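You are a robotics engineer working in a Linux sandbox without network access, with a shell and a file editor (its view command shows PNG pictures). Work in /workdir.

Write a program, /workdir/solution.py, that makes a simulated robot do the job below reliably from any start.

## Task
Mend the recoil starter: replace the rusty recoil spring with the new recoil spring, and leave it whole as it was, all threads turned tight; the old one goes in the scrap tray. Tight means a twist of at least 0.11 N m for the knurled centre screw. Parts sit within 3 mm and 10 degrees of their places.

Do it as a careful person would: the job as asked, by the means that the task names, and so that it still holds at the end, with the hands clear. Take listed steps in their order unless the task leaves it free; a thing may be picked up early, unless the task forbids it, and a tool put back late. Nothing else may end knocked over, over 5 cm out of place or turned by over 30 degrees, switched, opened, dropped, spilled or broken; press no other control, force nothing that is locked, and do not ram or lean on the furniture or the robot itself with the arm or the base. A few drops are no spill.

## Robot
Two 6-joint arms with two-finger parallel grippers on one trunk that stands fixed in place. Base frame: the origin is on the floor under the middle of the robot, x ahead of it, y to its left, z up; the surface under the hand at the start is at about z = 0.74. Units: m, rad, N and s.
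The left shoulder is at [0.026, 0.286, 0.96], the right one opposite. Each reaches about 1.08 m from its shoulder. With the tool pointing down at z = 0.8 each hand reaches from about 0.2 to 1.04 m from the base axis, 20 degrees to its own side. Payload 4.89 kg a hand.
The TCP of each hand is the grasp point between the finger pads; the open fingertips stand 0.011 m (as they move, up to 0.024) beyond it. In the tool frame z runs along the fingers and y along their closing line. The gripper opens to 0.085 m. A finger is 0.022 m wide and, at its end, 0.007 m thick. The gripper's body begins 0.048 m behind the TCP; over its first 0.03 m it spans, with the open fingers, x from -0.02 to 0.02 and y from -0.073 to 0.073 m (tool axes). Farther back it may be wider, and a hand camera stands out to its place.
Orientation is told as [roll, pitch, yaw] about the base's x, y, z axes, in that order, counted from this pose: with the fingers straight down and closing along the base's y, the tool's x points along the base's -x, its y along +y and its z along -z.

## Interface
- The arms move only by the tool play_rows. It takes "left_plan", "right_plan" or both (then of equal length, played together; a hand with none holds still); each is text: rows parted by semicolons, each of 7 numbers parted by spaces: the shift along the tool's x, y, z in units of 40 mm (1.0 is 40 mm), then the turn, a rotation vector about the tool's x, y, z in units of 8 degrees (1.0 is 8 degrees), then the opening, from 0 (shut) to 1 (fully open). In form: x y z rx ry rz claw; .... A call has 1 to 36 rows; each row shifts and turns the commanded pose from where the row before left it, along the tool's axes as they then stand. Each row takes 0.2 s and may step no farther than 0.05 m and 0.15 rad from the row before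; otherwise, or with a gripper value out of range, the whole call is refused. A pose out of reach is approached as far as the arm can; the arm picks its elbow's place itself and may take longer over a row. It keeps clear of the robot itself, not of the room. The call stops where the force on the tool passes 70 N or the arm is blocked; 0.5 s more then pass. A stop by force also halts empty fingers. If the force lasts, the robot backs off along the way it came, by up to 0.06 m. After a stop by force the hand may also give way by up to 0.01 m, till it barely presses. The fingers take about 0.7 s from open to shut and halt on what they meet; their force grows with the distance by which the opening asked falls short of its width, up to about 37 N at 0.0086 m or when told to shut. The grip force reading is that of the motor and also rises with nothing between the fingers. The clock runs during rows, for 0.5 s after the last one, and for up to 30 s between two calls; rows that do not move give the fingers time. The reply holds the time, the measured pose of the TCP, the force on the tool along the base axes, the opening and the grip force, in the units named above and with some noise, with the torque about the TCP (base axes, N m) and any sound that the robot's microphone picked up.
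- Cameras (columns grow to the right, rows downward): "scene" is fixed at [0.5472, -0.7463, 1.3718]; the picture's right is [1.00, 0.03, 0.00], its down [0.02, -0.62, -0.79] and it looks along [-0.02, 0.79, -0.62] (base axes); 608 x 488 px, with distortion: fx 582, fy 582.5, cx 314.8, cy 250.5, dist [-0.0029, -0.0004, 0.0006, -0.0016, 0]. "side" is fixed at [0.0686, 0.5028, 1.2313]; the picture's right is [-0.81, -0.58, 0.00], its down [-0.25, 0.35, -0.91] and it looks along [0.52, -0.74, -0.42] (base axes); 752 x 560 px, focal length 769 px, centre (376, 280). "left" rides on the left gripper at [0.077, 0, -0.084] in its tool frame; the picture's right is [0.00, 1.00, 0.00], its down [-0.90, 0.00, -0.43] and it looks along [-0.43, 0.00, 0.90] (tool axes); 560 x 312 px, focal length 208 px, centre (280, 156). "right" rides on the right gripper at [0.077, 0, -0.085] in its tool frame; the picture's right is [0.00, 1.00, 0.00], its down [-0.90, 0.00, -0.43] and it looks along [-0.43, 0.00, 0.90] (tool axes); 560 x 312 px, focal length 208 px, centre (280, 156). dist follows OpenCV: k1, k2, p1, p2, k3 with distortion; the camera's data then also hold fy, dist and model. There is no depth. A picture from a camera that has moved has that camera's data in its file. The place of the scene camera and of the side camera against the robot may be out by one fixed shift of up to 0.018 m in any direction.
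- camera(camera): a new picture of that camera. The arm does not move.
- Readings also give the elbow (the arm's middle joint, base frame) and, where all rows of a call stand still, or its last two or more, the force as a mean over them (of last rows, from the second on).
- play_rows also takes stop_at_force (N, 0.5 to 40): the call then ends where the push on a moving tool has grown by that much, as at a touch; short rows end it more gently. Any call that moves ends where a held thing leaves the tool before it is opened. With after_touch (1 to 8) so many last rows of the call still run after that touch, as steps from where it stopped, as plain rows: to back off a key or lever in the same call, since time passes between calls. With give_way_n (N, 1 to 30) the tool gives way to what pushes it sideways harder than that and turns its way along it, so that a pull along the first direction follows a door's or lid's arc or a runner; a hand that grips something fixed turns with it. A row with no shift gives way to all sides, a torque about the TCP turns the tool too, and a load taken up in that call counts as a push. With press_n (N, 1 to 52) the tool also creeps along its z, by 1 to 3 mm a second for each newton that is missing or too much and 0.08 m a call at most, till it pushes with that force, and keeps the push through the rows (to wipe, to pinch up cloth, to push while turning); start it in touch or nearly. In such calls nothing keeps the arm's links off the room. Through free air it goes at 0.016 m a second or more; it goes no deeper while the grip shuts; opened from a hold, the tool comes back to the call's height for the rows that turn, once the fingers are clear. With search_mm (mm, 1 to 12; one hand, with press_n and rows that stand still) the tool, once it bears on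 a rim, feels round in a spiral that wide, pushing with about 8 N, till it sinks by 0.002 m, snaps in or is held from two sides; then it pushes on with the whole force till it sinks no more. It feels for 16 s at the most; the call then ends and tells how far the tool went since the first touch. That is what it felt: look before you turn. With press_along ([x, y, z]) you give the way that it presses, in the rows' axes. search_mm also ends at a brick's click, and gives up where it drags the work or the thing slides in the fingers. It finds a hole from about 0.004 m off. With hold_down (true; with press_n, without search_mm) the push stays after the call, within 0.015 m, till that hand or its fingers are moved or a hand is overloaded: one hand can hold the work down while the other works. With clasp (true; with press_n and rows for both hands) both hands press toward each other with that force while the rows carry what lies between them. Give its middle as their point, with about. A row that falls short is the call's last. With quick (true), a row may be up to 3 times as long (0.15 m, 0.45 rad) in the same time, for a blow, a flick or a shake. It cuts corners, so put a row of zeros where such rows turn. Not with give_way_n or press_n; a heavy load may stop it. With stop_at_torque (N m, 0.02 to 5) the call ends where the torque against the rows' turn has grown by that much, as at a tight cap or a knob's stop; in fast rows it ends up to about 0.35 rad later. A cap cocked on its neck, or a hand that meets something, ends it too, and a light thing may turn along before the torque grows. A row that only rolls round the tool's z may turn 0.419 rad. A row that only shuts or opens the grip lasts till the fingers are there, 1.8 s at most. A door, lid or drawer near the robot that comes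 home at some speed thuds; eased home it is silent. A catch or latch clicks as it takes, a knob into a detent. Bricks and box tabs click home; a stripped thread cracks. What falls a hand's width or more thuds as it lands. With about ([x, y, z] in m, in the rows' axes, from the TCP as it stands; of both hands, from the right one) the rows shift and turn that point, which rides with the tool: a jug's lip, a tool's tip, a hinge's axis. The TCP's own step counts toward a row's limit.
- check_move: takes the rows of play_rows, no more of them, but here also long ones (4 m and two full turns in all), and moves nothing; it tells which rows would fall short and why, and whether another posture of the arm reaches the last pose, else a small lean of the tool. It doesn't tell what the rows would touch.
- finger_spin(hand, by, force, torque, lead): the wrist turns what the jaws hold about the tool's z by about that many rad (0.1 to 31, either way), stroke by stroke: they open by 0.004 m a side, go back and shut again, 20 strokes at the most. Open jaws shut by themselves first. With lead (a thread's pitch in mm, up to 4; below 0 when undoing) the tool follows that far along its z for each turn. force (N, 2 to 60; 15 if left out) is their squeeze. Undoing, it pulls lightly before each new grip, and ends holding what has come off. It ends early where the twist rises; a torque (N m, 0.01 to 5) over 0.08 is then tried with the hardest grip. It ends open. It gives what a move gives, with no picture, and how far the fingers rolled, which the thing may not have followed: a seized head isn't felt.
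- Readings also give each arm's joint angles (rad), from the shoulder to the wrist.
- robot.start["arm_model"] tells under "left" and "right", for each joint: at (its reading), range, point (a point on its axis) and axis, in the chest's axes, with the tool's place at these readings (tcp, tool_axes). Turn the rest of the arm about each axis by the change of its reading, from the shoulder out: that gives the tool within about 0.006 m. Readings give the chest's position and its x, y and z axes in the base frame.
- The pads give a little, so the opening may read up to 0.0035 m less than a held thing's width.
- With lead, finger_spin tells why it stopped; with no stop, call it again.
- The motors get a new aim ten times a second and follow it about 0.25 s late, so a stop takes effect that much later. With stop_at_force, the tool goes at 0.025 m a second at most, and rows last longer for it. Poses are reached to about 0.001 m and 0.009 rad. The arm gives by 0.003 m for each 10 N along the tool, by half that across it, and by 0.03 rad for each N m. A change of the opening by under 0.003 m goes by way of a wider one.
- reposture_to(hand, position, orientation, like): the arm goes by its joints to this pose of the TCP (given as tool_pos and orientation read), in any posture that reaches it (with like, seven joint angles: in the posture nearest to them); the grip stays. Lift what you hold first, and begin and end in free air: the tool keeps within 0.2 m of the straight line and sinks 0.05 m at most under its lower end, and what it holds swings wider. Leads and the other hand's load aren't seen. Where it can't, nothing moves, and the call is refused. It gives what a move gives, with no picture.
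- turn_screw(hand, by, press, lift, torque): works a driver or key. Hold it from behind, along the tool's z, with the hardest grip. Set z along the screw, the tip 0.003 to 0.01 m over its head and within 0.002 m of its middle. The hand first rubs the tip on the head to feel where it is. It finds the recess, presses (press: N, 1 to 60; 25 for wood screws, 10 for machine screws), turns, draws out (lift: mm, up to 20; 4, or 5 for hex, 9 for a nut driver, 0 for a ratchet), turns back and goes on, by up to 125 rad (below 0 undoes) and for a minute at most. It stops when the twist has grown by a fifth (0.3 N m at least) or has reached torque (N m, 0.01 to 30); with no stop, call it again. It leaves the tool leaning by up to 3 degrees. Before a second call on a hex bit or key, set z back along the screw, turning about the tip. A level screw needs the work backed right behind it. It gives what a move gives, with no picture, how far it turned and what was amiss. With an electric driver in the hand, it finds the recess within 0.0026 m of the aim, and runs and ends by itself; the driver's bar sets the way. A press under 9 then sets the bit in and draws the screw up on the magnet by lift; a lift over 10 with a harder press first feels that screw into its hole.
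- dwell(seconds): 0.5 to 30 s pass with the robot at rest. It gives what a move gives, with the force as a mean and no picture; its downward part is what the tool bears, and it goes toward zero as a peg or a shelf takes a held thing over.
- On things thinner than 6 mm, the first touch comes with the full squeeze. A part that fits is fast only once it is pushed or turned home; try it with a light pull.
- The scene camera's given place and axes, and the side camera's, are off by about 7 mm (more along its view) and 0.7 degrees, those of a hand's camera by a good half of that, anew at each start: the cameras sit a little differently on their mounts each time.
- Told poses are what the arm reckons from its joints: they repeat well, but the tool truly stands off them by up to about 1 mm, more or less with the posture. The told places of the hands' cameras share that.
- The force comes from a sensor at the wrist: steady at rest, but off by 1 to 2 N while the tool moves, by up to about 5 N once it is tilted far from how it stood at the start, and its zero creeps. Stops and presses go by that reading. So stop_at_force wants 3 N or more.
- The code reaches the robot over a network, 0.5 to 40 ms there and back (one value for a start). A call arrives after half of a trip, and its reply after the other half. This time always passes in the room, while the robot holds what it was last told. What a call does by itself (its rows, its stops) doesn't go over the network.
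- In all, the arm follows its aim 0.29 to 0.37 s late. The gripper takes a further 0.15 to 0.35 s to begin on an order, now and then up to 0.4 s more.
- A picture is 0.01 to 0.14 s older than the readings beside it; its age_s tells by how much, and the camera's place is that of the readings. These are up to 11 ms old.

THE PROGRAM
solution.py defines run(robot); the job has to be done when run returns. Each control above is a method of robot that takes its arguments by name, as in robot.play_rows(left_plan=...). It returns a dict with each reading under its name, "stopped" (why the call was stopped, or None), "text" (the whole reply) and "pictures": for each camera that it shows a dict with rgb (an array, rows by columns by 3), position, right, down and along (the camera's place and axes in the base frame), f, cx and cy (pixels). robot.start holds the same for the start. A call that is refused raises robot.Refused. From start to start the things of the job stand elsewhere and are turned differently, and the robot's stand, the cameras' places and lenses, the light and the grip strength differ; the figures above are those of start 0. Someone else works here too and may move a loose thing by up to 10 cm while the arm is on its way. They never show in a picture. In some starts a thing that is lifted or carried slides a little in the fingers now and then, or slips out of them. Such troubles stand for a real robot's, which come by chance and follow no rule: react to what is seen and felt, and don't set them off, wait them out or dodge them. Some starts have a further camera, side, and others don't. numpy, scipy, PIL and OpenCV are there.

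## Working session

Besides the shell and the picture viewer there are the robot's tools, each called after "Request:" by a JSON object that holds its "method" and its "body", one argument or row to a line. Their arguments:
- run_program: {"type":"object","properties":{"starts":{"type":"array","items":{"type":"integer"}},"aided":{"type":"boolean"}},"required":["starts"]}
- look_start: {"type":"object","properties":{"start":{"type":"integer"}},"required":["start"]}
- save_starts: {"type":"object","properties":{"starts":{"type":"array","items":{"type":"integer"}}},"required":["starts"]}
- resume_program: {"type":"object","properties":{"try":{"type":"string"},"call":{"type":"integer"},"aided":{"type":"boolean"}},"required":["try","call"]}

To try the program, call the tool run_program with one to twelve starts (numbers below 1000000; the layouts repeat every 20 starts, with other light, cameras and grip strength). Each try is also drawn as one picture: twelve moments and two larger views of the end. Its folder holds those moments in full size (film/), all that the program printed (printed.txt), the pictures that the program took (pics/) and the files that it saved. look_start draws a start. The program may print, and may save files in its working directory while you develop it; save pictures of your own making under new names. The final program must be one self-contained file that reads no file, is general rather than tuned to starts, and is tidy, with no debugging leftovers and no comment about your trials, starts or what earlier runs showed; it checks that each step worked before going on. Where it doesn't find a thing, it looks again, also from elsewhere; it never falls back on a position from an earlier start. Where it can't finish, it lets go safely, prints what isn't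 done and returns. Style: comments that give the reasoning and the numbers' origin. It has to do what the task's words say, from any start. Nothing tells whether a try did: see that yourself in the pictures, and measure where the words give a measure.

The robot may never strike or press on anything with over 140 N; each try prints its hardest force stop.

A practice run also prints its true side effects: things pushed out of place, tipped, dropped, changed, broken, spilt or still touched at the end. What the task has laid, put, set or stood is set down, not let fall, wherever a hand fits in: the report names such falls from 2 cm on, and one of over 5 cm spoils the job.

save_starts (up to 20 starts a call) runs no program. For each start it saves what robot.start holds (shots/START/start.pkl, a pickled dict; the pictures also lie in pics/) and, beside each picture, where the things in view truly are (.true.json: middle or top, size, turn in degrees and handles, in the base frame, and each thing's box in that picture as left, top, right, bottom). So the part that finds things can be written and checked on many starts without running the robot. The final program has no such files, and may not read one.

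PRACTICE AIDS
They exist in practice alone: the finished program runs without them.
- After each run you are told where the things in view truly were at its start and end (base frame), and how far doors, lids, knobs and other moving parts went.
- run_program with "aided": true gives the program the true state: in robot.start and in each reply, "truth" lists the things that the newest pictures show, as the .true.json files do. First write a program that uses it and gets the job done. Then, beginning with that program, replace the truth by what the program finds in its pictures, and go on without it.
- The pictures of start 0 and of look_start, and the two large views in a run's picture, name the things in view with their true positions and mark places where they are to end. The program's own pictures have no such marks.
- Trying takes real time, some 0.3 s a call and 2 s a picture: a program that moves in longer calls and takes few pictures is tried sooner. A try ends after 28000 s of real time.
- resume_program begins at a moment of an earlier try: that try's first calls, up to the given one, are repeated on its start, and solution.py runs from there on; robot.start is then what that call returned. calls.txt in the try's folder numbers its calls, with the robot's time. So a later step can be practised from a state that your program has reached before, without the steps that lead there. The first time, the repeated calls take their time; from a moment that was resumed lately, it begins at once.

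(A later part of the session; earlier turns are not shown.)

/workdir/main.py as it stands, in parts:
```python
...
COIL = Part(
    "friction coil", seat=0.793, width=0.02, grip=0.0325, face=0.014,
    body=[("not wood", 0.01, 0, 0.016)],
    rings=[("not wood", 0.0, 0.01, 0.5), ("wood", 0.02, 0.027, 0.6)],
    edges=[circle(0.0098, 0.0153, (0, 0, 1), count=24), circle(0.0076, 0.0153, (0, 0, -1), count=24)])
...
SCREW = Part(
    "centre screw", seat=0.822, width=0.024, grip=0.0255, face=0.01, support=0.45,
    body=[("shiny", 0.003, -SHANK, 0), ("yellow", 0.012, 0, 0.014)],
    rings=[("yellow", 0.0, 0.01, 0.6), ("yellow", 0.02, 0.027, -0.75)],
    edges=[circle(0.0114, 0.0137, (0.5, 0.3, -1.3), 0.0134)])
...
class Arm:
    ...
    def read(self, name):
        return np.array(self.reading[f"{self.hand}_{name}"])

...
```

```bash
cd /workdir && sed -n 720,1060p main.py
```

```text
    def spin(self, angle, force, torque):
        """Turn the screw between the fingers, following its thread. Gives how far the fingers rolled."""
        self.reading = self.robot.finger_spin(hand=self.hand, by=angle, force=force, torque=torque,
                                              lead=math.copysign(PITCH_MM, angle))
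        self.aim = self.tcp, self.axes
        self.claw = 0.0 if self.read("finger_force") > 5 else self.width / 0.085
        return abs(self.reading.get("fingers rolled", 0.0))

    def look(self):
        picture = self.robot.camera(camera=self.hand)["pictures"][self.hand]
        return View(picture, self.tcp, self.axes, self.width, self.mount)

    def looks(self):
        """The view from here and, if another is asked for, one with the camera swung 60 mm to the side."""
        yield self.look()
        tcp, axes = self.aim
        self.move(tcp, axes @ about_z(0.8), guard=TOUCH)
        view = self.look()
        self.move(tcp, axes, guard=TOUCH)
        yield view


# ---------------------------------------------------------------- the job

# A part in the fingers: its place and its axes in the tool frame, and the opening that it fills.
Grip = namedtuple("Grip", "part place axes width")


class Job:
    def __init__(self, robot):
        self.arm, self.idle = Arm(robot, "left"), Arm(robot, "right")
        self.post = self.stand = self.tray = None
        self.seen = {}          # part -> where it was last seen or left
        self.spots = {}         # part -> its spot on the bench
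        self.bench = None       # cells of the bench, and how much bare room lies round each
        self.held = None
        self.reel_yaw = None    # how the reel was turned in the starter
        self.coil_rides = True  # whether the coil goes along on the reel
        self.jolted = False     # whether moving the reel has met with a setback
        self.raised = 0.0       # how far the screw stands off its seat, reckoned from the turns

    def steps(self):
        return [
            ("find the starter, the screw stand, the tray and the new spring", self.survey),
            ("undo the centre screw", self.unscrew),
            ("put the screw in its stand", lambda: self.shift(SCREW, self.into_stand)),
            ("take the cam plate off", lambda: self.shift(CAM_PLATE, self.onto_bench)),
            ("take the reel off", lambda: self.shift(REEL, self.onto_bench)),
            ("put the rusty spring in the scrap tray", lambda: self.shift(OLD_SPRING, self.into_tray)),
            ("fit the new spring", lambda: self.shift(NEW_SPRING, self.onto_post)),
            ("put the reel back", lambda: self.shift(REEL, self.onto_post)),
            ("see that the friction coil is on the post", self.coil_home),
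            ("put the cam plate back", lambda: self.shift(CAM_PLATE, self.onto_post)),
            ("put the screw back and turn it tight", self.screw_home),
        ]

    # ------------------------------------------------------------ finding things

    def hover(self, xy, yaw=0.0):
        self.arm.travel(point(self.arm.within(xy, REACH), LOW_Z), about_z(yaw) @ DOWN)

    def look_down(self, xy, yaw=0.0):
        self.hover(xy, yaw)
        return self.arm.look()

    def views_from_high(self, near):
        """Views of the bench, first about near and then from elsewhere, each with the spot it is aimed at."""
        arm = self.arm
        arm.grip(0.085)
        for ahead, aside in [(0, 0), (-0.2, 0), (0.2, 0), (0, -0.3), (0, 0.3), (-0.2, -0.3), (0.2, -0.3)]:
            spot = np.add(near[:2], [ahead, aside * arm.side])
            # Keep 0.3 m off the idle hand and short of the wall behind the bench; the lens is wide enough.
            xy = arm.within([max(spot[0], 0.3), arm.side * max(arm.side * spot[1], -0.25)], 0.76)
            yaw = arm.bearing(spot) if apart(xy, spot) > 0.1 else 0
            arm.travel(point(xy, HIGH_Z), about_z(yaw) @ DOWN)
            yield arm.look(), spot

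    def seek(self, thing, near):
        for view, spot in self.views_from_high(near):
            pose = detect(view, thing, spot, 0.4)
            if pose is not None:
                return pose
        raise Setback(f"the {thing.name} is nowhere to be seen")

    def rests(self, part, near):
        """Where a part may stand upright: about which spot, how far from it, and at what height."""
        rests = [(self.post, 0.006, part.seat + THREAD * (part is SCREW))]
        if part is OLD_SPRING:
            rests.append((self.tray, 0.05, TRAY_FLOOR))
        return rests + [(self.stand, 0.006, SOCKET_TOP) if part is SCREW else (near, 0.2, BENCH_Z)]

    def sight(self, part, rests):
        """The pose of an upright part under the hand, or None, and the view. One picture has no depth, so each
        thing that the part may rest on is tried. Glare may hide it from one side, so the hand also turns."""
        for view in self.arm.looks():
            for rest in rests:
                pose = detect(view, part, *rest)
                if pose is not None and not (part is SCREW and shank_shows(view, pose)):
                    return pose, view
        return None, view

    def locate(self, part):
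        """An upright part's pose and the view that shows it, with the hand over it."""
        for _ in range(3):
            near = self.seen[part]
            self.hover(near)
            pose, view = self.sight(part, self.rests(part, near))
            if pose is None:
                break
            self.seen[part] = pose
            if apart(pose, near) < 0.02:
                return pose, view
        raise Setback(f"the {part.name} does not stand where it was")

    def beyond(self, xy):
        """How far xy lies past the post, toward the tall leaflet."""
        return (np.asarray(xy)[..., :2] - self.post) @ self.post / np.linalg.norm(self.post)

    def may_lie(self, part, pose):
        """Whether a find is worth following: no known look-alike, in reach and no picture on the leaflet."""
        if part is SCREW and apart(pose, self.post) < 0.03 and pose[2] < CAM_PLATE.seat:
            return False    # a pawl
        if part is COIL and apart(pose, self.stand) < 0.04:
            return False    # the screw
        xy, room = self.bench
        off_leaflet = self.beyond(pose) < 0.12 or room.flat[np.linalg.norm(xy - pose[:2], axis=-1).argmin()] > 0.02
        return apart(pose, self.tray) < 0.1 or (apart(pose, self.arm.base) < REACH + 0.03 and off_leaflet)

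    def leads(self, part):
        """Where to look closely for a lost part: where it was, then whatever looks like it from high up."""
        near = self.seen[part]
        yield near
        views, ruled_out = [], []
        for view, _ in self.views_from_high(near):
            views.append(view)
            pose, alike = fallen_pose(views, part, near, 0.4, ruled_out)
            if alike > 0.35:
                ruled_out.append(pose)
                if self.may_lie(part, pose):
                    yield pose

    def hunt(self, part):
        """The pose of a part that may lie any way up, seen from three sides, and one of the views."""
        self.arm.grip(0.085)
        for near in self.leads(part):
            for _ in range(4):
                xy = near[:2] - max(0, self.beyond(near) - 0.08) * self.post / np.linalg.norm(self.post)
                views = [self.look_down(xy, yaw) for yaw in (-math.pi / 2, 0, math.pi / 2)]
                pose, alike = fallen_pose(views, part, near, 0.15)
                if alike < 0.35 or not self.may_lie(part, pose):
                    break
                if apart(pose, near) < 0.03:
                    # A part scores over 0.6 and the corner of a larger thing up to 0.5; for the coil,
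                    # which has no colour of its own, the figures are 0.72 and 0.65.
                    if alike < (0.68 if part is COIL else 0.55):
                        break
                    if part in SECOND_TESTS:
                        pose = SECOND_TESTS[part](views, pose)
                    self.seen[part] = pose
                    return pose, views[1]
                near = pose
        raise GiveUp(f"the {part.name} is nowhere to be seen within reach")

    def room_in_tray(self, xy):
        """How far xy is inside the tray's walls, along its length and along its width."""
        return TRAY_HALF - abs((xy[:2] - self.tray[:2]) @ about_z(self.tray[5])[:2, :2])

    def lies_in_tray(self, part):
        pose, view = self.hunt(part)
        tray = detect(view, TRAY, self.tray, 0.15)
        self.tray = self.tray if tray is None else tray
        return tray is not None and self.room_in_tray(pose).min() > 0.015   # nearer the wall it would hang over it

    def survey(self):
        for arm in (self.arm, self.idle):
            arm.move_to_height(max(HIGH_Z, arm.tcp[2]))
        self.park(self.idle)
        starter = self.seek(STARTER, (0.6, 0.1))    # the search begins in the middle of the arm's reach
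        if starter[1] * self.arm.side < -0.05:      # better reached by the other arm
            self.arm, self.idle = self.idle, self.arm
            self.park(self.idle)
        self.post = starter[:2]
        stand = self.seek(STAND, self.post)
        self.calibrate(starter, stand)
        self.seen = {part: self.post for part in (SCREW, CAM_PLATE, REEL, OLD_SPRING)}
        self.seen[COIL] = front = self.post - [0.1, 0]      # where to begin, should it ever have to be looked for
        self.bench = self.map_bench(front)
        self.tray = self.seek(TRAY, self.stand)
        self.seen[NEW_SPRING] = self.seek(NEW_SPRING, front)

    @staticmethod
    def park(arm):
        arm.travel(np.array([0.45, 0.55 * arm.side, HIGH_Z + 0.03]), DOWN)

    def calibrate(self, starter, stand):
        """Find the post and the camera's mount together. The starter is fixed, so whatever
        seems to move as the wrist turns over it, or as the hand steps aside, is the mount's error."""
        arm = self.arm
        views = [self.look_down(starter)]
        starter, _ = fit(views, STARTER, starter, [0.02, 0.02, 0, 0, 0, 0.1], snap=24)
        for yaw in (math.pi / 2, -math.pi / 2):
            arm.travel(point(starter, LOW_Z - 0.01), about_z(yaw) @ DOWN)
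            views.append(arm.look())
        views.append(self.look_down((starter[:2] + 2 * stand[:2]) / 3))
        starter, support = fit(views, STARTER, starter, [0.02, 0.02, 0, 0, 0, 0.1], (8, 5, 3, 2, 2), 24, calibrate=True)
        stand = detect(self.look_down(stand), STAND, stand, 0.03)
        if support < 0.6 or stand is None:
            arm.mount[:] = 0
            raise Setback("the close views do not bear out the view from high up")
        self.post, self.stand = starter[:2], stand[:2]

    def map_bench(self, near):
        """Cells of the bench, and how much bare room lies round each."""
        view, spot = next(self.views_from_high(near))
        plan = Plan(view, spot, 0.5, BENCH_Z, cell=0.005)
        bare = cv2.medianBlur(plan.has("wood").astype(np.uint8), 3)     # knots in the wood are no obstacle
        return plan.xy, cv2.distanceTransform(np.pad(bare, 1), cv2.DIST_L2, 5)[1:-1, 1:-1] * plan.cell

    def roomy_spots(self, xy, room, needed):
        """Cells with room for the open hand: first those near the starter, on the robot's side of the leaflet."""
        reach = np.linalg.norm(xy - self.arm.base, axis=-1)
        cost = np.linalg.norm(xy - self.post, axis=-1) + 2 * np.maximum(self.beyond(xy) + 0.03, 0)
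        cost += 10 * np.maximum(0.1 - room, 0)
        cost[(room < needed) | (reach < 0.3) | (reach > REACH)] = np.inf
        while np.isfinite(cost.min()):
            spot = xy.reshape(-1, 2)[cost.argmin()]
            yield spot
            cost[np.linalg.norm(xy - spot, axis=-1) < 0.03] = np.inf

    def bench_spot(self, part):
        if part not in self.spots:
            xy, room = self.bench
            spot = next(self.roomy_spots(xy, room, part.radius + 0.02), None)
            if spot is None:
                raise GiveUp(f"there is no room on the bench for the {part.name}")
            self.spots[part] = spot
            np.minimum(room, np.linalg.norm(xy - spot, axis=-1) - part.radius, out=room)
        return self.spots[part]

    def find_lane(self):
        """A spot in front of the starter, and a heading along the bench, such that the hand can lean
        far over that way and somewhat back: bare for 0.16 m the one way and 0.1 m the other."""
        arm = self.arm
        xy, room = self.map_bench(self.post - [0.25, 0])
        room *= xy[..., 0] < self.post[0] - 0.15
        for needed in (0.06, 0.04):
            for way in (-arm.side, arm.side):
                heading = way * math.pi / 2
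                along = np.min([np.roll(room, -int(way) * cells, 1) for cells in (-12, 0, 12, 24)], 0)
                for spot in self.roomy_spots(xy, along, needed):
                    if all(arm.reaches(point(spot, BENCH_Z + 0.02), aslant(heading, lean) @ DOWN)
                           for lean in (LEAN_IN_LANE, -LEAN_TO_TOPPLE)):
                        return spot, heading
        raise GiveUp("there is no room on the bench to turn a part over")

    # ------------------------------------------------------------ holding things

    def close_on(self, part, pose):
        self.arm.grip(0)
        axes = self.arm.axes
        self.held = Grip(part, axes.T @ (pose[:3] - self.arm.tcp), axes.T @ axes_of(pose), part.width)

    def holding(self):
        """The pads give by up to 3.5 mm. Fingers that have lost a part may shut on the post, 14 mm thick."""
        return self.held is not None and -0.004 < self.arm.width - self.held.width < 0.003

    def check_grip(self):
        if not self.holding():
            raise Setback(f"the {self.held.part.name} is not in the fingers")

    def held_pose(self):
        return pose_of(self.arm.tcp + self.arm.axes @ self.held.place, self.arm.axes @ self.held.axes)

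    def hand_for(self, place, axes):
        """The pose of the tool that gives the held part this place and these axes."""
        tool = axes @ self.held.axes.T
        return place - tool @ self.held.place, tool

    def reach_for(self, part, tcp, axes, short):
        """The last 20 mm to a part, along the fingers; they may stop so much short of their aim."""
        arm = self.arm
        arm.settle(tcp - 0.02 * axes[:, 2], axes)
        arm.move(tcp, axes, guard=TOUCH)
        if (tcp - arm.tcp) @ axes[:, 2] > short:
            raise Setback(f"the fingers stopped short of the {part.name}")

    def take(self, part):
        arm = self.arm
        arm.grip(part.opening)
        pose, view = self.locate(part)
        if part is REEL:    # the fingers go on its hub, between the pawls
            yaw = pawl_yaw(view, pose)
        elif pose[2] == TRAY_FLOOR:     # they close along the nearest wall
            yaw = wrap(self.tray[5] + self.room_in_tray(pose).argmin() * math.pi / 2, math.pi)
        else:
            yaw = roomy_yaw(view, part, pose) if pose[2] == BENCH_Z else 0.0
        # Look again from just above: that is twice as exact, and shows whether it is still there.
        arm.move(point(pose, LOW_Z), about_z(yaw) @ DOWN)
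        arm.settle(pose[:3] + (part.grip + 0.035) * UP, about_z(yaw) @ DOWN)
        if part is not COIL:        # from so near, each of its turns looks like its rim
            pose, view = self.sight(part, [(pose, 0.008, pose[2])])
        if pose is None:
            raise Setback(f"the {part.name} is no longer where it was")
        if part is OLD_SPRING and apart(pose, self.post) < 0.006:
            pose[:2] = self.post    # rust on red shows poorly, and the post holds it true
        pose[5] = yaw + wrap(pawl_yaw(view, pose) - yaw, math.pi) if part is REEL else yaw
        if part is REEL and self.reel_yaw is None:
            self.reel_yaw = pose[5]
        if part is REEL and pose[2] == BENCH_Z:
            pawls_show, coil_shows = riders(view, pose)
            if not pawls_show:
                raise GiveUp("a pawl has come off the rope reel")
            if self.coil_rides and (self.jolted or not coil_shows):
                self.take_coil_off(pose)
                return self.take(part)
        self.reach_for(part, pose[:3] + part.grip * UP, axes_of(pose) @ DOWN, short=0.003)
        self.close_on(part, pose)
        self.check_grip()

    def take_coil_off(self, reel):
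        """After a jolt the coil may stand anywhere between the pawls, or be gone. The fingers
        find out by shutting there, and from then on the coil is moved by itself."""
        self.coil_rides = False
        pose = reel + [0, 0, COIL.seat - REEL.seat, 0, 0, 0]
        self.reach_for(COIL, pose[:3] + COIL.grip * UP, axes_of(reel) @ DOWN, short=0.003)
        self.close_on(COIL, pose)
        if self.holding():
            self.shift(COIL, self.onto_bench)
        self.held = None
        self.withdraw()

    def lift(self):
        """Straight up, feeling for a snag, till the part passes 12 mm over the post."""
        part, pose = self.held.part, self.held_pose()
        rise = POST_TOP + 0.012 + part.hang(pose) - pose[2]
        if rise > 0.002:
            stopped = self.arm.move_to_height(self.arm.aim[0][2] + rise, guard=3 * TOUCH)
            self.check_grip()
            if stopped:
                raise Setback(f"the {part.name} does not lift freely")
```

```bash
cd /workdir && sed -n 1060,1390p main.py
```

```text
                raise Setback(f"the {part.name} does not lift freely")

    def carry(self, xy, axes=None):
        """Bring the held part over xy, level unless axes are given.
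        It goes gently, as the pawls and the coil lie loose on the reel."""
        self.lift()
        now = self.held_pose()
        self.arm.move(*self.hand_for(point(xy, now[2]), about_z(now[5]) if axes is None else axes), step=0.02)
        self.check_grip()

    def lower(self, z):
        """Down till the part bears on something. Gives how far above z its place is then."""
        self.arm.move_to_height(self.arm.tcp[2] - (self.held_pose()[2] - z) - 0.005, guard=TOUCH)
        self.check_grip()
        return self.held_pose()[2] - z

    def lower_onto(self, floor):
        return self.lower(floor + self.held.part.hang(self.held_pose()))

    def let_go(self, width):
        if self.held is not None:
            self.seen[self.held.part] = self.held_pose()
        self.held = None
        self.arm.grip(width)

    def release(self):
        self.let_go(self.held.width + 0.014)
        self.arm.move(self.arm.tcp - 0.035 * self.arm.axes[:, 2], guard=2 * TOUCH)

    def expect(self, part, xy, z, within):
        if self.sight(part, [(xy, within, z)])[0] is None:
            raise Setback(f"the {part.name} does not show where it was put")

    def withdraw(self):
        """Set down what is held where it is, open the fingers, which may have shut on the post, and rise."""
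        arm = self.arm
        if self.holding():
            arm.move_to_height(BENCH_Z, guard=TOUCH)
        if arm.claw == 0:
            self.let_go(max(arm.width + 0.014, 0.03))
        if arm.tcp[2] < LOW_Z - 0.002 and arm.move_to_height(LOW_Z, guard=3 * TOUCH):
            raise GiveUp("the hand is caught")

    def shift(self, part, put):
        """Take a part from wherever it is and put it away, afresh after each setback."""
        failed_takes = failed_puts = 0
        for _ in range(12):
            try:
                if self.holding() and failed_puts >= 2:     # the grip itself may be at fault
                    failed_puts = 0
                    self.set_aside()
                if not self.holding():
                    self.withdraw()
                    failed_takes += 1
                    if failed_takes > 2:
                        if part is OLD_SPRING and self.lies_in_tray(part):
                            return      # it has fallen where it belongs, out of the fingers' way
                        self.set_upright(part, even_if_level=failed_takes > 3)
                    self.take(part)
                    failed_takes = failed_puts = 0
                put(part)
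                return
            except Setback as setback:
                failed_puts += 1
                self.jolted |= part is REEL
                print(f"Trying again: {setback}.")
        raise GiveUp(f"the {part.name} could not be put in its place")

    def set_aside(self):
        part = self.held.part
        (self.into_stand if part is SCREW else self.onto_bench)(part)

    # ------------------------------------------------------------ parts that have fallen over

    def set_upright(self, part, even_if_level):
        """Find a part however it lies, and turn it in stages till it stands on the bench or in its stand."""
        lane, twists = None, [0, math.pi / 2, math.pi / 4, -math.pi / 4]
        for _ in range(12):
            pose, view = self.hunt(part)
            standing = slant_of(axes_of(pose))[1] < part.square and any(
                apart(pose, xy) < within and abs(pose[2] - z) < 0.004 for xy, within, z in self.rests(part, pose))
            if standing and not even_if_level:
                return
            lane = self.find_lane() if lane is None else lane
            try:
                if self.turn_over(part, pose, view, lane, twists) == 0:
                    return
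                even_if_level, twists = False, sorted(twists, key=abs)
            except Setback as setback:
                print(f"Trying again: {setback}.")
                twists.append(twists.pop(0))    # the fingers may find room another way round
            self.withdraw()
        raise GiveUp(f"the {part.name} cannot be set upright")

    def turn_over(self, part, pose, view, lane, twists):
        """Take a part with the hand leaning toward its top, put it down leaning the other way, and give
        the tilt that it has then. Only the lane has room to lean far, so it may have to be laid there first."""
        spot, along = lane
        axis = axes_of(pose)[:, 2]
        middle = pose[:3] + part.middle * axis
        heading, tilt = slant_of(axes_of(pose))
        if len(part.body) == 1 and axis @ aslant(along, 0.3)[:, 2] < 0:     # either face may be up
            heading, tilt = heading + math.pi, math.pi - tilt
        in_lane = apart(pose, spot) < 0.04
        if abs(wrap(tilt, math.pi / 2)) < part.square:
            tilt = round(tilt / (math.pi / 2)) * math.pi / 2
        if tilt in (0, math.pi):
            heading = along if in_lane else roomy_yaw(view, part, pose)
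        if tilt < LEAN_IN_CLUTTER + LEAN_BACK:
            lean, later = min(tilt, LEAN_IN_CLUTTER), 0
        elif part is REEL:
            raise GiveUp("the rope reel has fallen over and shed its pawls")
        elif in_lane and abs(wrap(heading - along)) < 0.4 and twists[0] == 0:
            back = LEAN_TO_TOPPLE if part.radius > 0.02 and tilt > 2 else LEAN_BACK     # a disc, upside down
            lean, later = LEAN_IN_LANE, max(0, tilt - LEAN_IN_LANE - back)
        else:
            lean, later = 0, tilt
        if part is REEL:
            twists = [wrap(pawl_yaw(view, pose) - heading, math.pi)]
        lying = aslant(heading, tilt)
        ways = [aslant(heading, lean) @ about_z(twist) @ DOWN for twist in twists]
        self.take_fallen(part, pose_of(middle - part.middle * lying[:, 2], lying), ways,
                         aslant(heading, tilt - later)[:, 2])
        if part is SCREW and later == 0:
            self.insert(part, self.stand, SOCKET_TOP + SHANK, SOCKET_TOP, np.eye(3))
        else:
            self.carry(spot, aslant(along, later))
            self.lower_onto(BENCH_Z - 0.01)     # by touch, as it may not sit in the fingers as reckoned
        self.release()
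        return later

    def take_fallen(self, part, pose, ways, later_up):
        """Grip a part with the tool's axes in the first of these ways that leaves the fingers room."""
        arm = self.arm
        for axes in ways:
            tcp, width = fallen_grip(part, pose, axes, later_up)
            if not (part is SCREW and apart(pose, self.post) < 0.07 and pose[2] < CAM_PLATE.seat):
                break
            # Beside the reel's hub, the pads are wide enough to keep 6 mm farther off it.
            tcp += 0.006 * np.sign((tcp[:2] - self.post) @ axes[:2, 0]) * axes[:, 0]
            tips = [tcp + axes @ [x, side * (width / 2 + 0.007), tip_reach(width)]
                    for x in (-0.011, 0, 0.011) for side in (-1, 1)]
            if min(apart(tip, self.post) for tip in tips) > REEL.handle.radius + 0.002:
                break
        if not arm.reaches(tcp, axes):
            raise Setback(f"the arm cannot get at the {part.name} that way round")
        arm.grip(width + 0.014)
        arm.travel(point(tcp - 0.02 * axes[:, 2], max(LOW_Z, tcp[2] + 0.04)), axes)
        self.reach_for(part, tcp, axes, short=0.005)
        self.close_on(part, pose)
        if arm.width > 0.008:   # it may have swung round as the fingers shut
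            self.held = self.held._replace(width=arm.width)
        self.check_grip()

    # ------------------------------------------------------------ putting things away

    def onto_bench(self, part):
        spot = self.bench_spot(part)
        self.carry(spot)
        if self.lower(BENCH_Z) > 0.006:
            del self.spots[part]
            raise Setback(f"something lies where the {part.name} was to go")
        self.release()
        self.expect(part, spot, BENCH_Z, 0.015)

    def insert(self, part, xy, mouth, seat, axes=None):
        """Lower a part over a post or into a hole, which it meets at the height mouth."""
        self.carry(xy, axes)
        self.arm.settle(*self.hand_for(point(xy, mouth + 0.004), about_z(self.held_pose()[5])))
        for _ in range(4):
            if self.lower(seat) < 0.003:
                return
            self.arm.feel_for_hole()    # it bears on a rim, or on the step of the post
            self.check_grip()
        raise Setback(f"the {part.name} does not go home")

    def into_stand(self, part):
        self.insert(part, self.stand, SOCKET_TOP + SHANK, SOCKET_TOP, np.eye(3))
        self.release()
        self.expect(part, self.stand, SOCKET_TOP, 0.003)

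    def onto_post(self, part):
        axes = None
        if part is REEL:    # turned as it was; its two pawls make a half turn the same
            now = self.held_pose()[5]
            axes = about_z(now + wrap(self.reel_yaw - now, math.pi))
        self.insert(part, self.post, POST_TOP, part.seat, axes)
        self.release()
        self.expect(part, self.post, part.seat, 0.003)

    def coil_onto_post(self, part):
        # The fingertips stay over the pawls, and the coil slides the last 8 mm down the post.
        self.insert(part, self.post, POST_TOP, part.seat + 0.013, about_z(self.reel_yaw))
        self.release()

    def coil_home(self):
        if not self.coil_rides:
            self.shift(COIL, self.coil_onto_post)

    def tray_approach(self):
        """The held spring's axes, tilted no more than it takes to reach the tray's floor with 15 mm in hand."""
        if apart(self.tray, self.arm.base) < REACH:
            return np.eye(3)
        yaw = self.arm.bearing(self.tray)
        farther = point(self.tray, TRAY_FLOOR) + 0.015 * about_z(yaw)[:, 0]
        for lean in np.arange(0, 0.61, 0.05):
            if self.arm.reaches(*self.hand_for(farther, aslant(yaw, -lean))):
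                return aslant(yaw, -lean)
        raise GiveUp("the scrap tray is out of reach")

    def into_tray(self, part):
        arm = self.arm
        self.lift()
        for _ in range(3):      # the tray is loose, so see that it is still under the hand
            self.carry(self.tray, self.tray_approach())
            view = arm.look()
            view.hide(part, self.held_pose())
            tray = detect(view, TRAY, self.tray, 0.15)
            if tray is None:
                self.onto_bench(part)
                self.tray = self.seek(TRAY, self.tray)
                raise Setback("the scrap tray was not where it had been")
            moved, self.tray = apart(tray, self.tray), tray
            if moved < 0.008:
                break
        if self.lower_onto(TRAY_FLOOR) > 0.008:
            raise Setback("the rusty spring met something above the tray's floor")
        self.release()
        arm.move_to_height(LOW_Z + 0.03)
        view = arm.look()
        tray = detect(view, TRAY, self.tray, 0.15)
        self.tray = self.seek(TRAY, self.tray) if tray is None else tray
        if detect(view, part, self.tray, 0.05, TRAY_FLOOR) is None:
            raise Setback("the rusty spring does not show in the tray")

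    # ------------------------------------------------------------ the screw's thread

    def straddle_screw(self):
        """Set the open fingers square about the screw's head, and give its pose.
        The wrist drifts while it spins, so this comes before each spell of turning."""
        self.let_go(SCREW.opening)
        pose = np.array([*self.post, SCREW.seat + np.clip(self.raised, 0, THREAD), 0, 0, 0])
        self.arm.move(point(self.post, self.arm.tcp[2]), DOWN)
        self.arm.settle(pose[:3] + SCREW.grip * UP, DOWN)
        return pose

    def unscrew(self):
        arm = self.arm
        self.withdraw()
        self.hover(self.post)
        for _ in range(12):
            pose = self.straddle_screw()
            if self.raised > THREAD:    # it should be free: a light pull tells
                self.close_on(SCREW, pose)
                if not self.holding() or not arm.move_to_height(arm.tcp[2] + 0.005, guard=TOUCH):
                    return
                self.straddle_screw()
            # Past the thread's expected end go on by half turns, so that a free screw is not left rattling.
            angle = float(np.clip((THREAD - self.raised) / RISE_PER_RAD + 3, 3, 31))
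            self.raised += arm.spin(-angle, force=30, torque=0.5) * RISE_PER_RAD
            if arm.claw == 0:           # it has come off, and is held
                self.raised = THREAD
                return self.close_on(SCREW, pose_of(arm.tcp - SCREW.grip * UP, arm.axes @ DOWN))
        raise GiveUp("the centre screw does not come off")

    def bears_twist(self):
        """Twist the screw slowly and feel whether it stands firm at more than the torque asked for."""
        arm = self.arm
        self.close_on(SCREW, self.straddle_screw())
        self.check_grip()
        stopped = arm.play(30 * [[0, 0, 0, 0, 0, 0.02 / math.radians(8)]], stop_at_torque=TIGHT)
        arm.aim = arm.tcp, arm.axes
        self.let_go(SCREW.opening)
        return "torque" in (stopped or "")

    def screw_home(self):
        arm = self.arm
        if self.raised >= THREAD:
            self.shift(SCREW, lambda part: self.insert(part, self.post, POST_TOP + SHANK, part.seat + THREAD))
            self.raised, self.held, self.seen[SCREW] = THREAD, None, self.post
        for _ in range(8):
            if self.raised < THREAD:
                self.straddle_screw()
            self.raised -= arm.spin(31, force=15, torque=TIGHT) * RISE_PER_RAD
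            if "nothing" in (arm.reading["stopped"] or ""):
                self.raised = THREAD
                raise Setback("the screw is not between the fingers")
            if arm.reading["stopped"] and self.raised < 0.0015 and self.bears_twist():
                return
        raise GiveUp("the centre screw does not come tight")

    def finish(self):
        """Set down whatever is still held, and take the hand clear."""
        try:
            if self.holding():
                self.set_aside()
        except (Setback, GiveUp) as trouble:
            print(f"The part in the fingers is set down where it is: {trouble}.")
        self.withdraw()
        self.arm.move_to_height(max(self.arm.tcp[2], 1.0))


def persist(step):
    for _ in range(2):
        try:
            return step()
        except Setback as setback:
            print(f"Trying again: {setback}.")
    step()


def run(robot):
    job = Job(robot)
    steps = job.steps()
    try:
        while steps:
            persist(steps[0][1])
            steps.pop(0)
        print("The starter is mended, and the rusty spring is in the scrap tray.")
    except (Setback, GiveUp, robot.Refused) as trouble:
        print(f"Stopped: {trouble}. Not done: {'; '.join(name for name, _ in steps)}.")
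    try:
        job.finish()
    except (Setback, GiveUp, robot.Refused) as trouble:
        print(f"The hand could not be taken clear: {trouble}.")
```

```bash
cd /workdir && cp main.py dev/main_v6.py && python3 - <<'E'
s=open('main.py').read()
old='''                    # A part scores over 0.6 and the corner of a larger thing up to 0.5; for the coil,
                    # which has no colour of its own, the figures are 0.72 and 0.65.
                    if alike < (0.68 if part is COIL else 0.55):
'''
new='''                    # A part scores over 0.6 and the corner of a larger thing up to 0.5. For the coil, which has no
                    # colour of its own, the figures are 0.72 and 0.65; nothing larger shares the screw's yellow.
                    if alike < {COIL: 0.68, SCREW: 0.45}.get(part, 0.55):
'''
assert old in s
open('main.py','w').write(s.replace(old,new))
E
awk 'length>120' main.py; cat mk.sh; cat dev/harness.py; ls runs | tail -5
```

```text
#!/bin/sh
(cat /workdir/main.py; echo; echo "MODE=dict($1)"; cat /workdir/dev/harness.py) > /workdir/solution.py && python3 -m py_compile /workdir/solution.py


# ======== development harness
_run = run
class _Log:
    def __init__(s, robot):
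        s.r=robot; s.Refused=robot.Refused; s.T={}; s.n=0; s.k=0; s.last=robot.start; s.f=open('log.txt','w',buffering=1); s.job=None; s.plan={}
        s.upd(robot.start); s.start={k:v for k,v in robot.start.items() if k!='truth'}; s.hist=[]
    def upd(s, r):
        k=0
        for t in r.get('truth',[]):
            if 'centre' not in t: continue
            n=t['name']
            if 'pawl' in n: n+=str(k); k+=1
            s.T[n]=t
    def inject(s,n,kw,st,h):
        import random
        H=s.job.held
        if n!='play_rows' or H is None or H[0].name not in MODE.get('drop',()): return
        top=st.split('>')[0]
        if 'press_n' in kw or h+'_plan' not in kw or not st.endswith('move'): return
        key=(H[0].name,top)
        if top not in MODE.get('tops',('into_stand','onto_bench','into_tray','onto_post','screw_home')): return
        if key not in s.plan:
            s.plan[key]=[random.choices(['lift','carry','lower'],MODE.get('phases',(3,5,2)))[0] if random.random()<MODE.get('p',1) else None for _ in range(MODE.get('times',1))]
        if not s.plan[key]: return
        ph='lift' if 'lift>' in st else 'lower' if ('lower>' in st or 'settle>' in st) else 'carry' if 'carry>' in st else None
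        rows=kw[h+'_plan'].split(';')
        if ph is None or ph!=s.plan[key][0] or len(rows)<6: return
        s.plan[key].pop(0)
        k=random.randrange(0,min(len(rows)-4,MODE.get('kmax',99) if ph=='lift' else 99))
        if ph=='carry' and 'frac' in MODE: k=0; f=random.uniform(*MODE['frac']); R=[[float(v) for v in x.split()] for x in rows]; tot=np.sum(R,0)[:3]; u=tot/np.linalg.norm(tot); s.r.play_rows(**{h+'_plan':';'.join(['%f %f %f 0 0 0 0'%tuple(u*f/0.04/2)]*2)}); s.n+=1; rows=['0 0 0 0 0 0 0']*6
        op='%.4f'%((H.width+0.005)/0.085)
        if MODE.get('flip') and ph=='carry':
            pass
        if MODE.get('tip') and ph=='carry':
            a=random.uniform(*MODE['tip'])*random.choice((-1,1)); m=int(abs(a)/0.14)+1; cl=rows[0].split()[6]
            s.r.play_rows(**{h+'_plan':';'.join(rows[:k]+['0 0 0 %.4f 0 0 %s'%(a/m/math.radians(8),cl)]*m+['0 0 0 0 0 0 '+cl]*2)}); s.n+=1
            rows=['0 0 0 0 0 0 0']*6; k=0
        rows=rows[:k]+[' '.join(x.split()[:6]+[op]) for x in rows[k:k+4]]
        r=s.r.play_rows(**{**kw,h+'_plan':';'.join(rows)})
        s.r.dwell(seconds=1.5)
        r=s.r.play_rows(**{h+'_plan':'0 0 0 0 0 0 0'}); s.n+=2; s.upd(r)
        r['stopped']='the held thing left the tool'
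        nm={'new spring':'new recoil spring','rusty spring':'rusty recoil spring','centre screw':'knurled centre screw'}.get(H[0].name,H[0].name)
        names=[nm]+([x for x in s.T if 'pawl' in x or 'coil'==x[-4:]] if nm=='rope reel' else [])
        seen={t['name'] for t in r.get('truth',[])}
        s.f.write('### DROP call %d z%.0f %s %s %s %d/%d: '%(s.n,r[h+'_tool_pos'][2]*1e3,H[0].name,top,ph,k,len(kw[h+'_plan'].split(';'))-2)+'; '.join('%s%s z%.0f tilt %s yaw %s'%('' if x.rstrip('01') in seen else '?',((np.array(s.T[x]['centre'][:2])-s.job.post)*1e3).round().tolist(),s.T[x]['centre'][2]*1e3,s.T[x].get('tilt'),s.T[x].get('yaw')) for x in names if x in s.T)+'\n')
        return r
    def __getattr__(s, n):
        import pickle,inspect
        f=getattr(s.r,n)
        def g(**kw):
            st=[x.function for x in inspect.stack(0)[1:]]
            st='>'.join(x for x in reversed(st[:st.index('run')]) if x not in('<lambda>','play','shift','persist','<genexpr>','<module>'))
            h=s.job.arm.hand
            r=s.inject(n,kw,st,h) or f(**kw); s.upd(r); s.n+=1
            if n=='camera':
                a=s.job.arm
                pickle.dump({'pic':r['pictures'][kw['camera']],'p':a.tcp,'R':a.axes,'w':a.width,'truth':r.get('truth'),'mount':a.mount.copy(),'post':s.job.post,'stand':s.job.stand,'tray':s.job.tray,'st':st,'held':s.job.held and (s.job.held[0].name,*s.job.held[1:])},open('c%03d.pkl'%s.n,'wb'))
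                s.f.write('%3d PIC %s\n'%(s.n,st))
            elif n!='check_move':
                p=np.array(r[h+'_tool_pos']); o=r[h+'_orientation']; R=about_z(o[2])@turn([0,o[1],0])@turn([o[0],0,0])@DOWN
                l='%3d %6.1f %s p%s o%s w%.1f F%s'%(s.n,r['time_s'],st,(p*1e3).round(1).tolist(),np.round(o,2).tolist(),r[h+'_grip_width']*1e3,r[h+'_ft_force'])
                H=s.job.held
                if H is not None:
                    nm,dz={'new spring':('new recoil spring',.0065),'rusty spring':('rusty recoil spring',.0065),'rope reel':('rope reel',.018),'cam plate':('cam plate',.006),'centre screw':('knurled centre screw',.001),'friction coil':('friction coil',.008)}.get(H[0].name,('',0))
                    if nm in s.T:
                        t=s.T[nm]; b=np.array(t['centre'])-dz*(R@H[2])[:,2]
                        l+=' HELD %s true%s est%s tilt %s/%.0f'%(nm[:5],((R.T@(b-p))*1e3).round(1).tolist(),(H[1]*1e3).round(1).tolist(),t.get('tilt'),math.degrees(np.linalg.norm(pose_of(p,R@H[2])[3:5])))
                ex=[x for x in r['text'].split('\n') if 'joints allow' not in x and not x.startswith(('left_','right_','chest','time','strokes','stops so far'))]
                if ex: l+=' !! '+' | '.join(ex)[:420]
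                s.f.write(l+'\n')
            s.hist.append((n,st,dict(s.T)))
            return {k:v for k,v in r.items() if k!='truth'}
        return g
def run(robot):
    import builtins,pickle,traceback
    global Job,print,fallen_pose,detect,fit
    FP,DE,FI=fallen_pose,detect,fit
    sup=[]
    def fit(*a,**k):
        r=FI(*a,**k); sup.append(r[1]); return r
    def detect(view,thing,near,within,z=BENCH_Z):
        sup.clear(); p=DE(view,thing,near,within,z)
        L.f.write('    DET %s z%.3f sup %s off %s\n'%(thing.name,z,'%.2f'%max(sup) if sup else '-',p is not None and '%.1f'%(apart(p,near)*1e3))); return p
    def fallen_pose(views,part,near,within,ro=()):
        p,a=FP(views,part,near,within,ro)
        nm,dz={'new spring':('new recoil spring',.0065),'rusty spring':('rusty recoil spring',.0065),'rope reel':('rope reel',.018),'cam plate':('cam plate',.006),'centre screw':('knurled centre screw',.001),'friction coil':('friction coil',.008)}[part.name]
        t=L.T.get(nm)
        pickle.dump((part.name,np.array(near),within,len(views),t),open('f%03d.pkl'%L.n,'wb'))
        L.f.write('### FALLEN %d %s views %d like %.2f '%(L.n,part.name,len(views),a)+('' if p is None or t is None else 'err %s slant %s true %s z%.0f tilt %s'%(((p[:3]+dz*axes_of(p)[:,2]-t['centre'])*1e3).round(1).tolist(),np.degrees(slant_of(axes_of(p))).round().tolist(),((np.array(t['centre'][:2])-L.job.post)*1e3).round().tolist(),t['centre'][2]*1e3,t.get('tilt')))+'\n')
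        return p,a
    L=_Log(robot); J=Job
    def mk(r):
        L.job=J(r)
        if 'steps' in MODE:
            S=L.job.steps(); L.job.steps=lambda:[S[i] if isinstance(i,int) else (i,lambda i=i:eval(i,globals(),{'j':L.job})) for i in MODE['steps']]
        return L.job
    Job=mk
    def print(*a):
        L.f.write('### '+' '.join(map(str,a))+'\n'); (MODE.get('quiet') and 'Trying' in str(a[0])) or builtins.print(*a)
    try: _run(L)
    except Exception: print(traceback.format_exc())
    finally:
        Job=J; fallen_pose,detect,fit=FP,DE,FI
        L.f.write('post %s stand %s mount %s spots %s\n'%(L.job.post,L.job.stand,L.job.arm.mount.round(4),{k.name:v.round(3).tolist() for k,v in L.job.spots.items()}))
        pickle.dump(L.hist,open('hist.pkl','wb'))
052_start69
052_start70
052_start72
052_start73
052_start81
```

```bash
cd /workdir && ./mk.sh "drop=('cam plate',), tops=('onto_bench',), phases=(0,1,0), frac=(0.03,0.12), tip=(0.5,1.2), steps=[0,1,2,3], quiet=1"
```

```text
(no output)
```

Request:
{"method": "run_program", "body": {
  "starts": [65,61,62,66,68,71],
  "aided": true
}}

```text
start 65: the program ran to its end; ended at 373 s after 106 calls; force stops 0; side effects: none; picture: runs/053_start65/film.png
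truly, at the start (base frame, m): new recoil spring middle [0.314, -0.028, 0.747], turned -146.0 degrees; rope reel middle [0.51, 0.02, 0.785], turned -90.0 degrees; yellow starter pawl middle [0.51, 0.002, 0.8], turned -90.0 degrees; yellow starter pawl middle [0.51, 0.038, 0.8], turned 90.0 degrees; friction coil middle [0.51, 0.02, 0.801], turned -90.0 degrees; cam plate middle [0.51, 0.02, 0.815], turned -90.0 degrees; knurled centre screw middle [0.51, 0.02, 0.823], turned -90.0 degrees; scrap tray top [0.47, -0.285, 0.744], turned 90.0 degrees; scrap tray middle [0.47, -0.285, 0.754], turned -90.0 degrees; starter leaflet middle [0.797, -0.002, 0.873], turned -78.0 degrees
truly, at the end (base frame, m): new recoil spring middle [0.314, -0.028, 0.747], turned -146.0 degrees; rope reel middle [0.51, 0.02, 0.785], turned -90.0 degrees; yellow starter pawl middle [0.51, 0.001, 0.8], turned -90.0 degrees; yellow starter pawl middle [0.51, 0.038, 0.8], turned 90.0 degrees; friction coil middle [0.51, 0.02, 0.801], turned -90.0 degrees; cam plate middle [0.47, 0.205, 0.746], turned -97.0 degrees; knurled centre screw middle [0.5, -0.144, 0.763], turned 81.0 degrees; scrap tray top [0.47, -0.285, 0.744], turned 90.0 degrees; bronze pivot bush middle [0.54, -0.62, 0.757], turned -90.0 degrees; starter leaflet middle [0.797, -0.002, 0.873], turned -78.0 degrees; bronze pivot bush middle [0.54, -0.67, 0.757], turned -90.0 degrees; rubber damper middle [0.598, -0.62, 0.756], turned -90.0 degrees; rubber damper middle [0.598, -0.67, 0.756], turned -90.0 degrees
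The starter is mended, and the rusty spring is in the scrap tray.

start 61: the program ran to its end; ended at 489 s after 153 calls; force stops 0; side effects: none; picture: runs/053_start61/film.png
truly, at the start (base frame, m): new recoil spring middle [0.64, -0.095, 0.747], turned -176.0 degrees; rope reel middle [0.71, 0.12, 0.785], turned -90.0 degrees; yellow starter pawl middle [0.71, 0.102, 0.8], turned -90.0 degrees; yellow starter pawl middle [0.71, 0.138, 0.8], turned 90.0 degrees; cam plate middle [0.71, 0.12, 0.815], turned -90.0 degrees; knurled centre screw middle [0.71, 0.12, 0.823], turned -90.0 degrees; scrap tray top [0.506, -0.076, 0.744], turned -88.0 degrees; scrap tray middle [0.506, -0.076, 0.754], turned 92.0 degrees; starter leaflet middle [0.935, 0.215, 0.873], turned -77.0 degrees
truly, at the end (base frame, m): new recoil spring middle [0.64, -0.095, 0.747], turned -176.0 degrees; rope reel middle [0.71, 0.119, 0.785], turned -90.0 degrees; yellow starter pawl middle [0.71, 0.101, 0.8], turned -88.0 degrees; yellow starter pawl middle [0.71, 0.138, 0.8], turned 94.0 degrees; friction coil middle [0.71, 0.12, 0.801], turned -90.0 degrees; cam plate middle [0.644, 0.305, 0.746], turned 68.0 degrees; knurled centre screw middle [0.7, -0.045, 0.763], turned 139.0 degrees; scrap tray top [0.506, -0.076, 0.744], turned -88.0 degrees; starter leaflet middle [0.935, 0.215, 0.873], turned -77.0 degrees
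The starter is mended, and the rusty spring is in the scrap tray.

start 62: the program ran to its end; ended at 295 s after 78 calls; force stops 0; side effects: none; picture: runs/053_start62/film.png
truly, at the start (base frame, m): new recoil spring middle [0.431, -0.126, 0.747], turned 6.0 degrees; rope reel middle [0.51, 0.02, 0.785], turned -90.0 degrees; yellow starter pawl middle [0.51, 0.002, 0.8], turned -90.0 degrees; yellow starter pawl middle [0.51, 0.038, 0.8], turned 90.0 degrees; friction coil middle [0.51, 0.02, 0.801], turned -90.0 degrees; cam plate middle [0.51, 0.02, 0.815], turned -90.0 degrees; knurled centre screw middle [0.51, 0.02, 0.823], turned -90.0 degrees; scrap tray top [0.47, -0.285, 0.744], turned 90.0 degrees; scrap tray middle [0.47, -0.285, 0.754], turned -90.0 degrees; starter leaflet middle [0.754, -0.097, 0.873], turned -106.0 degrees; bronze pivot bush middle [0.54, -0.62, 0.757], turned -90.0 degrees; rubber damper middle [0.598, -0.62, 0.756], turned -90.0 degrees; blue retaining cap middle [0.656, -0.62, 0.754], turned -90.0 degrees; bronze pivot bush middle [0.54, -0.67, 0.757], turned -90.0 degrees; starter grips carton middle [0.95, 0.35, 0.78], turned -83.0 degrees; rubber damper middle [0.598, -0.67, 0.756], turned -90.0 degrees
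truly, at the end (base frame, m): new recoil spring middle [0.431, -0.126, 0.747], turned 6.0 degrees; rope reel middle [0.51, 0.02, 0.785], turned -90.0 degrees; yellow starter pawl middle [0.51, 0.001, 0.8], turned -90.0 degrees; yellow starter pawl middle [0.51, 0.038, 0.8], turned 90.0 degrees; friction coil middle [0.51, 0.02, 0.801], turned -90.0 degrees; cam plate middle [0.47, 0.204, 0.746], turned -90.0 degrees; knurled centre screw middle [0.5, -0.145, 0.763], turned 150.0 degrees; scrap tray top [0.47, -0.285, 0.744], turned 90.0 degrees; bronze pivot bush middle [0.54, -0.62, 0.757], turned -90.0 degrees; bronze pivot bush middle [0.54, -0.67, 0.757], turned -90.0 degrees; rubber damper middle [0.598, -0.62, 0.756], turned -90.0 degrees; rubber damper middle [0.598, -0.67, 0.756], turned -90.0 degrees; starter leaflet middle [0.754, -0.097, 0.873], turned -106.0 degrees
Stopped: row 1 steps farther than a row can; nothing moved. Not done: take the cam plate off.

start 66: the program ran to its end; ended at 367 s after 103 calls; force stops 0; side effects: none; picture: runs/053_start66/film.png
truly, at the start (base frame, m): new recoil spring middle [0.386, 0.041, 0.747], turned -140.0 degrees; rope reel middle [0.56, 0.17, 0.785], turned -90.0 degrees; yellow starter pawl middle [0.56, 0.152, 0.8], turned -90.0 degrees; yellow starter pawl middle [0.56, 0.189, 0.8], turned 90.0 degrees; cam plate middle [0.56, 0.17, 0.815], turned -90.0 degrees; knurled centre screw middle [0.56, 0.17, 0.823], turned -90.0 degrees; scrap tray top [0.52, -0.135, 0.744], turned 90.0 degrees; scrap tray middle [0.52, -0.135, 0.754], turned -90.0 degrees; starter leaflet middle [0.867, 0.076, 0.873], turned -107.0 degrees
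truly, at the end (base frame, m): new recoil spring middle [0.386, 0.041, 0.747], turned -140.0 degrees; rope reel middle [0.56, 0.17, 0.785], turned -90.0 degrees; yellow starter pawl middle [0.56, 0.152, 0.8], turned -90.0 degrees; yellow starter pawl middle [0.56, 0.189, 0.8], turned 90.0 degrees; friction coil middle [0.56, 0.17, 0.801], turned -90.0 degrees; cam plate middle [0.47, 0.356, 0.746], turned -88.0 degrees; knurled centre screw middle [0.55, 0.005, 0.763], turned 80.0 degrees; scrap tray top [0.52, -0.135, 0.744], turned 90.0 degrees; bronze pivot bush middle [0.59, -0.52, 0.757], turned -90.0 degrees; bronze pivot bush middle [0.59, -0.47, 0.757], turned -90.0 degrees; rubber damper middle [0.648, -0.52, 0.756], turned -90.0 degrees; rubber damper middle [0.648, -0.47, 0.756], turned -90.0 degrees
The starter is mended, and the rusty spring is in the scrap tray.

start 68: the program ran to its end; ended at 486 s after 122 calls; force stops 0; side effects: none; picture: runs/053_start68/film.png
truly, at the start (base frame, m): new recoil spring middle [0.344, 0.135, 0.747], turned 15.0 degrees; rope reel middle [0.51, 0.22, 0.785], turned -90.0 degrees; yellow starter pawl middle [0.51, 0.202, 0.8], turned -90.0 degrees; yellow starter pawl middle [0.51, 0.239, 0.8], turned 90.0 degrees; cam plate middle [0.51, 0.22, 0.815], turned -90.0 degrees; knurled centre screw middle [0.51, 0.22, 0.823], turned -90.0 degrees; scrap tray top [0.47, -0.085, 0.744], turned 90.0 degrees; starter leaflet middle [0.764, 0.108, 0.873], turned -82.0 degrees; scrap tray middle [0.47, -0.085, 0.754], turned -90.0 degrees
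truly, at the end (base frame, m): new recoil spring middle [0.344, 0.135, 0.747], turned 15.0 degrees; rope reel middle [0.51, 0.22, 0.785], turned -90.0 degrees; yellow starter pawl middle [0.51, 0.202, 0.8], turned -90.0 degrees; yellow starter pawl middle [0.51, 0.239, 0.8], turned 90.0 degrees; friction coil middle [0.51, 0.22, 0.801], turned -90.0 degrees; cam plate middle [0.4, 0.399, 0.746], turned -90.0 degrees; knurled centre screw middle [0.5, 0.055, 0.763], turned -15.0 degrees; scrap tray top [0.47, -0.085, 0.744], turned 90.0 degrees; bronze pivot bush middle [0.54, -0.42, 0.757], turned -90.0 degrees; needle bearing middle [0.656, -0.57, 0.773], turned -90.0 degrees
Stopped: row 1 steps farther than a row can; nothing moved. Not done: take the cam plate off.

start 71: the program ran to its end; ended at 353 s after 91 calls; force stops 0; side effects: none; picture: runs/053_start71/film.png
truly, at the start (base frame, m): new recoil spring middle [0.341, 0.043, 0.747], turned -96.0 degrees; rope reel middle [0.51, 0.12, 0.785], turned -90.0 degrees; yellow starter pawl middle [0.51, 0.102, 0.8], turned -90.0 degrees; yellow starter pawl middle [0.51, 0.138, 0.8], turned 90.0 degrees; cam plate middle [0.51, 0.12, 0.815], turned -90.0 degrees; knurled centre screw middle [0.51, 0.12, 0.823], turned -90.0 degrees; scrap tray top [0.47, -0.185, 0.744], turned 90.0 degrees; scrap tray middle [0.47, -0.185, 0.754], turned -90.0 degrees; starter leaflet middle [0.778, 0.114, 0.873], turned -82.0 degrees; starter grips carton middle [0.95, 0.45, 0.78], turned -83.0 degrees
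truly, at the end (base frame, m): new recoil spring middle [0.341, 0.043, 0.747], turned -96.0 degrees; rope reel middle [0.51, 0.12, 0.785], turned -90.0 degrees; yellow starter pawl middle [0.51, 0.102, 0.8], turned -90.0 degrees; yellow starter pawl middle [0.51, 0.138, 0.8], turned 90.0 degrees; friction coil middle [0.51, 0.12, 0.801], turned -90.0 degrees; cam plate middle [0.436, 0.305, 0.746], turned -90.0 degrees; knurled centre screw middle [0.499, -0.045, 0.763], turned 76.0 degrees; scrap tray top [0.47, -0.185, 0.744], turned 90.0 degrees; bronze pivot bush middle [0.54, -0.57, 0.757], turned -90.0 degrees; bronze pivot bush middle [0.54, -0.52, 0.757], turned -90.0 degrees; rubber damper middle [0.598, -0.57, 0.756], turned -90.0 degrees; rubber damper middle [0.598, -0.52, 0.756], turned -90.0 degrees; starter leaflet middle [0.778, 0.114, 0.873], turned -82.0 degrees; needle bearing middle [0.656, -0.67, 0.773], turned -90.0 degrees; blue retaining cap middle [0.656, -0.57, 0.754], turned -90.0 degrees; blue retaining cap middle [0.656, -0.52, 0.754], turned -90.0 degrees
Stopped: row 1 steps farther than a row can; nothing moved. Not done: take the cam plate off.
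```

```bash
cd /workdir && for s in 62 68 71; do echo == $s; grep -n -B2 'Stopped' runs/053_start$s/log.txt | cut -c1-220; tail -n +1 runs/053_start$s/calls.txt | grep -n -i 'refus' | cut -c1-250; done; for s in 65 61 66; do echo == $s; grep '###' runs/053_start$s/log.txt | cut -c1-200; done
```

```text
== 62
77- 69  275.2 take>close_on>grip p[509.7, 20.4, 838.0] o[-0.0, 0.0, -0.0] w26.1 F[-0.6, 0.3, 0.6]
78- 70  277.2 onto_bench>carry>lift>move_to_height>move p[509.4, 20.2, 862.2] o[-0.0, 0.0, -0.0] w26.1 F[-0.6, 0.1, -0.3] HELD cam p true[-0.7, -0.1, 29.2] est[0.2, -0.0, 29.0] tilt 0/0
79:### Stopped: row 1 steps farther than a row can; nothing moved. Not done: take the cam plate off.
== 68
121-113  465.7 take>close_on>grip p[510.2, 220.2, 837.9] o[-0.0, 0.0, -0.0] w25.9 F[0.5, -0.4, 0.7]
122-114  467.8 onto_bench>carry>lift>move_to_height>move p[509.6, 220.3, 861.9] o[-0.0, 0.0, -0.0] w25.9 F[0.3, -0.7, -0.9] HELD cam p true[0.6, -0.2, 28.9] est[0.3, 0.1, 28.9] tilt 0/0
123:### Stopped: row 1 steps farther than a row can; nothing moved. Not done: take the cam plate off.
== 71
90- 82  332.3 take>close_on>grip p[510.0, 120.0, 838.6] o[0.0, 0.0, 0.0] w26.0 F[0.1, 0.4, 0.0]
91- 83  334.4 onto_bench>carry>lift>move_to_height>move p[510.2, 119.9, 861.9] o[0.0, 0.0, 0.0] w26.0 F[-0.3, 0.7, -1.8] HELD cam p true[0.2, 0.0, 29.9] est[0.1, -0.4, 29.6] tilt 0/0
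92:### Stopped: row 1 steps farther than a row can; nothing moved. Not done: take the cam plate off.
== 65
### DROP call 84 z863 cam plate onto_bench carry 0/10: [-20.0, 115.0] z746 tilt 0 yaw -90.0
### Trying again: the held thing left the tool.
### The starter is mended, and the rusty spring is in the scrap tray.
== 61
### DROP call 93 z862 cam plate onto_bench carry 0/10: [-15.0, 38.0] z798 tilt 45 yaw -97.0
### Trying again: the held thing left the tool.
### Trying again: the cam plate does not stand where it was.
### Trying again: the cam plate does not stand where it was.
### FALLEN 115 cam plate views 3 like 0.81 err [-1.5, -0.5, -3.3] slant [108.0, 52.0] true [-15.0, 38.0] z798 tilt 45
### The starter is mended, and the rusty spring is in the scrap tray.
== 66
### DROP call 81 z862 cam plate onto_bench carry 0/11: [-35.0, 104.0] z750 tilt 10 yaw -89.0
### Trying again: the held thing left the tool.
### The starter is mended, and the rusty spring is in the scrap tray.
```

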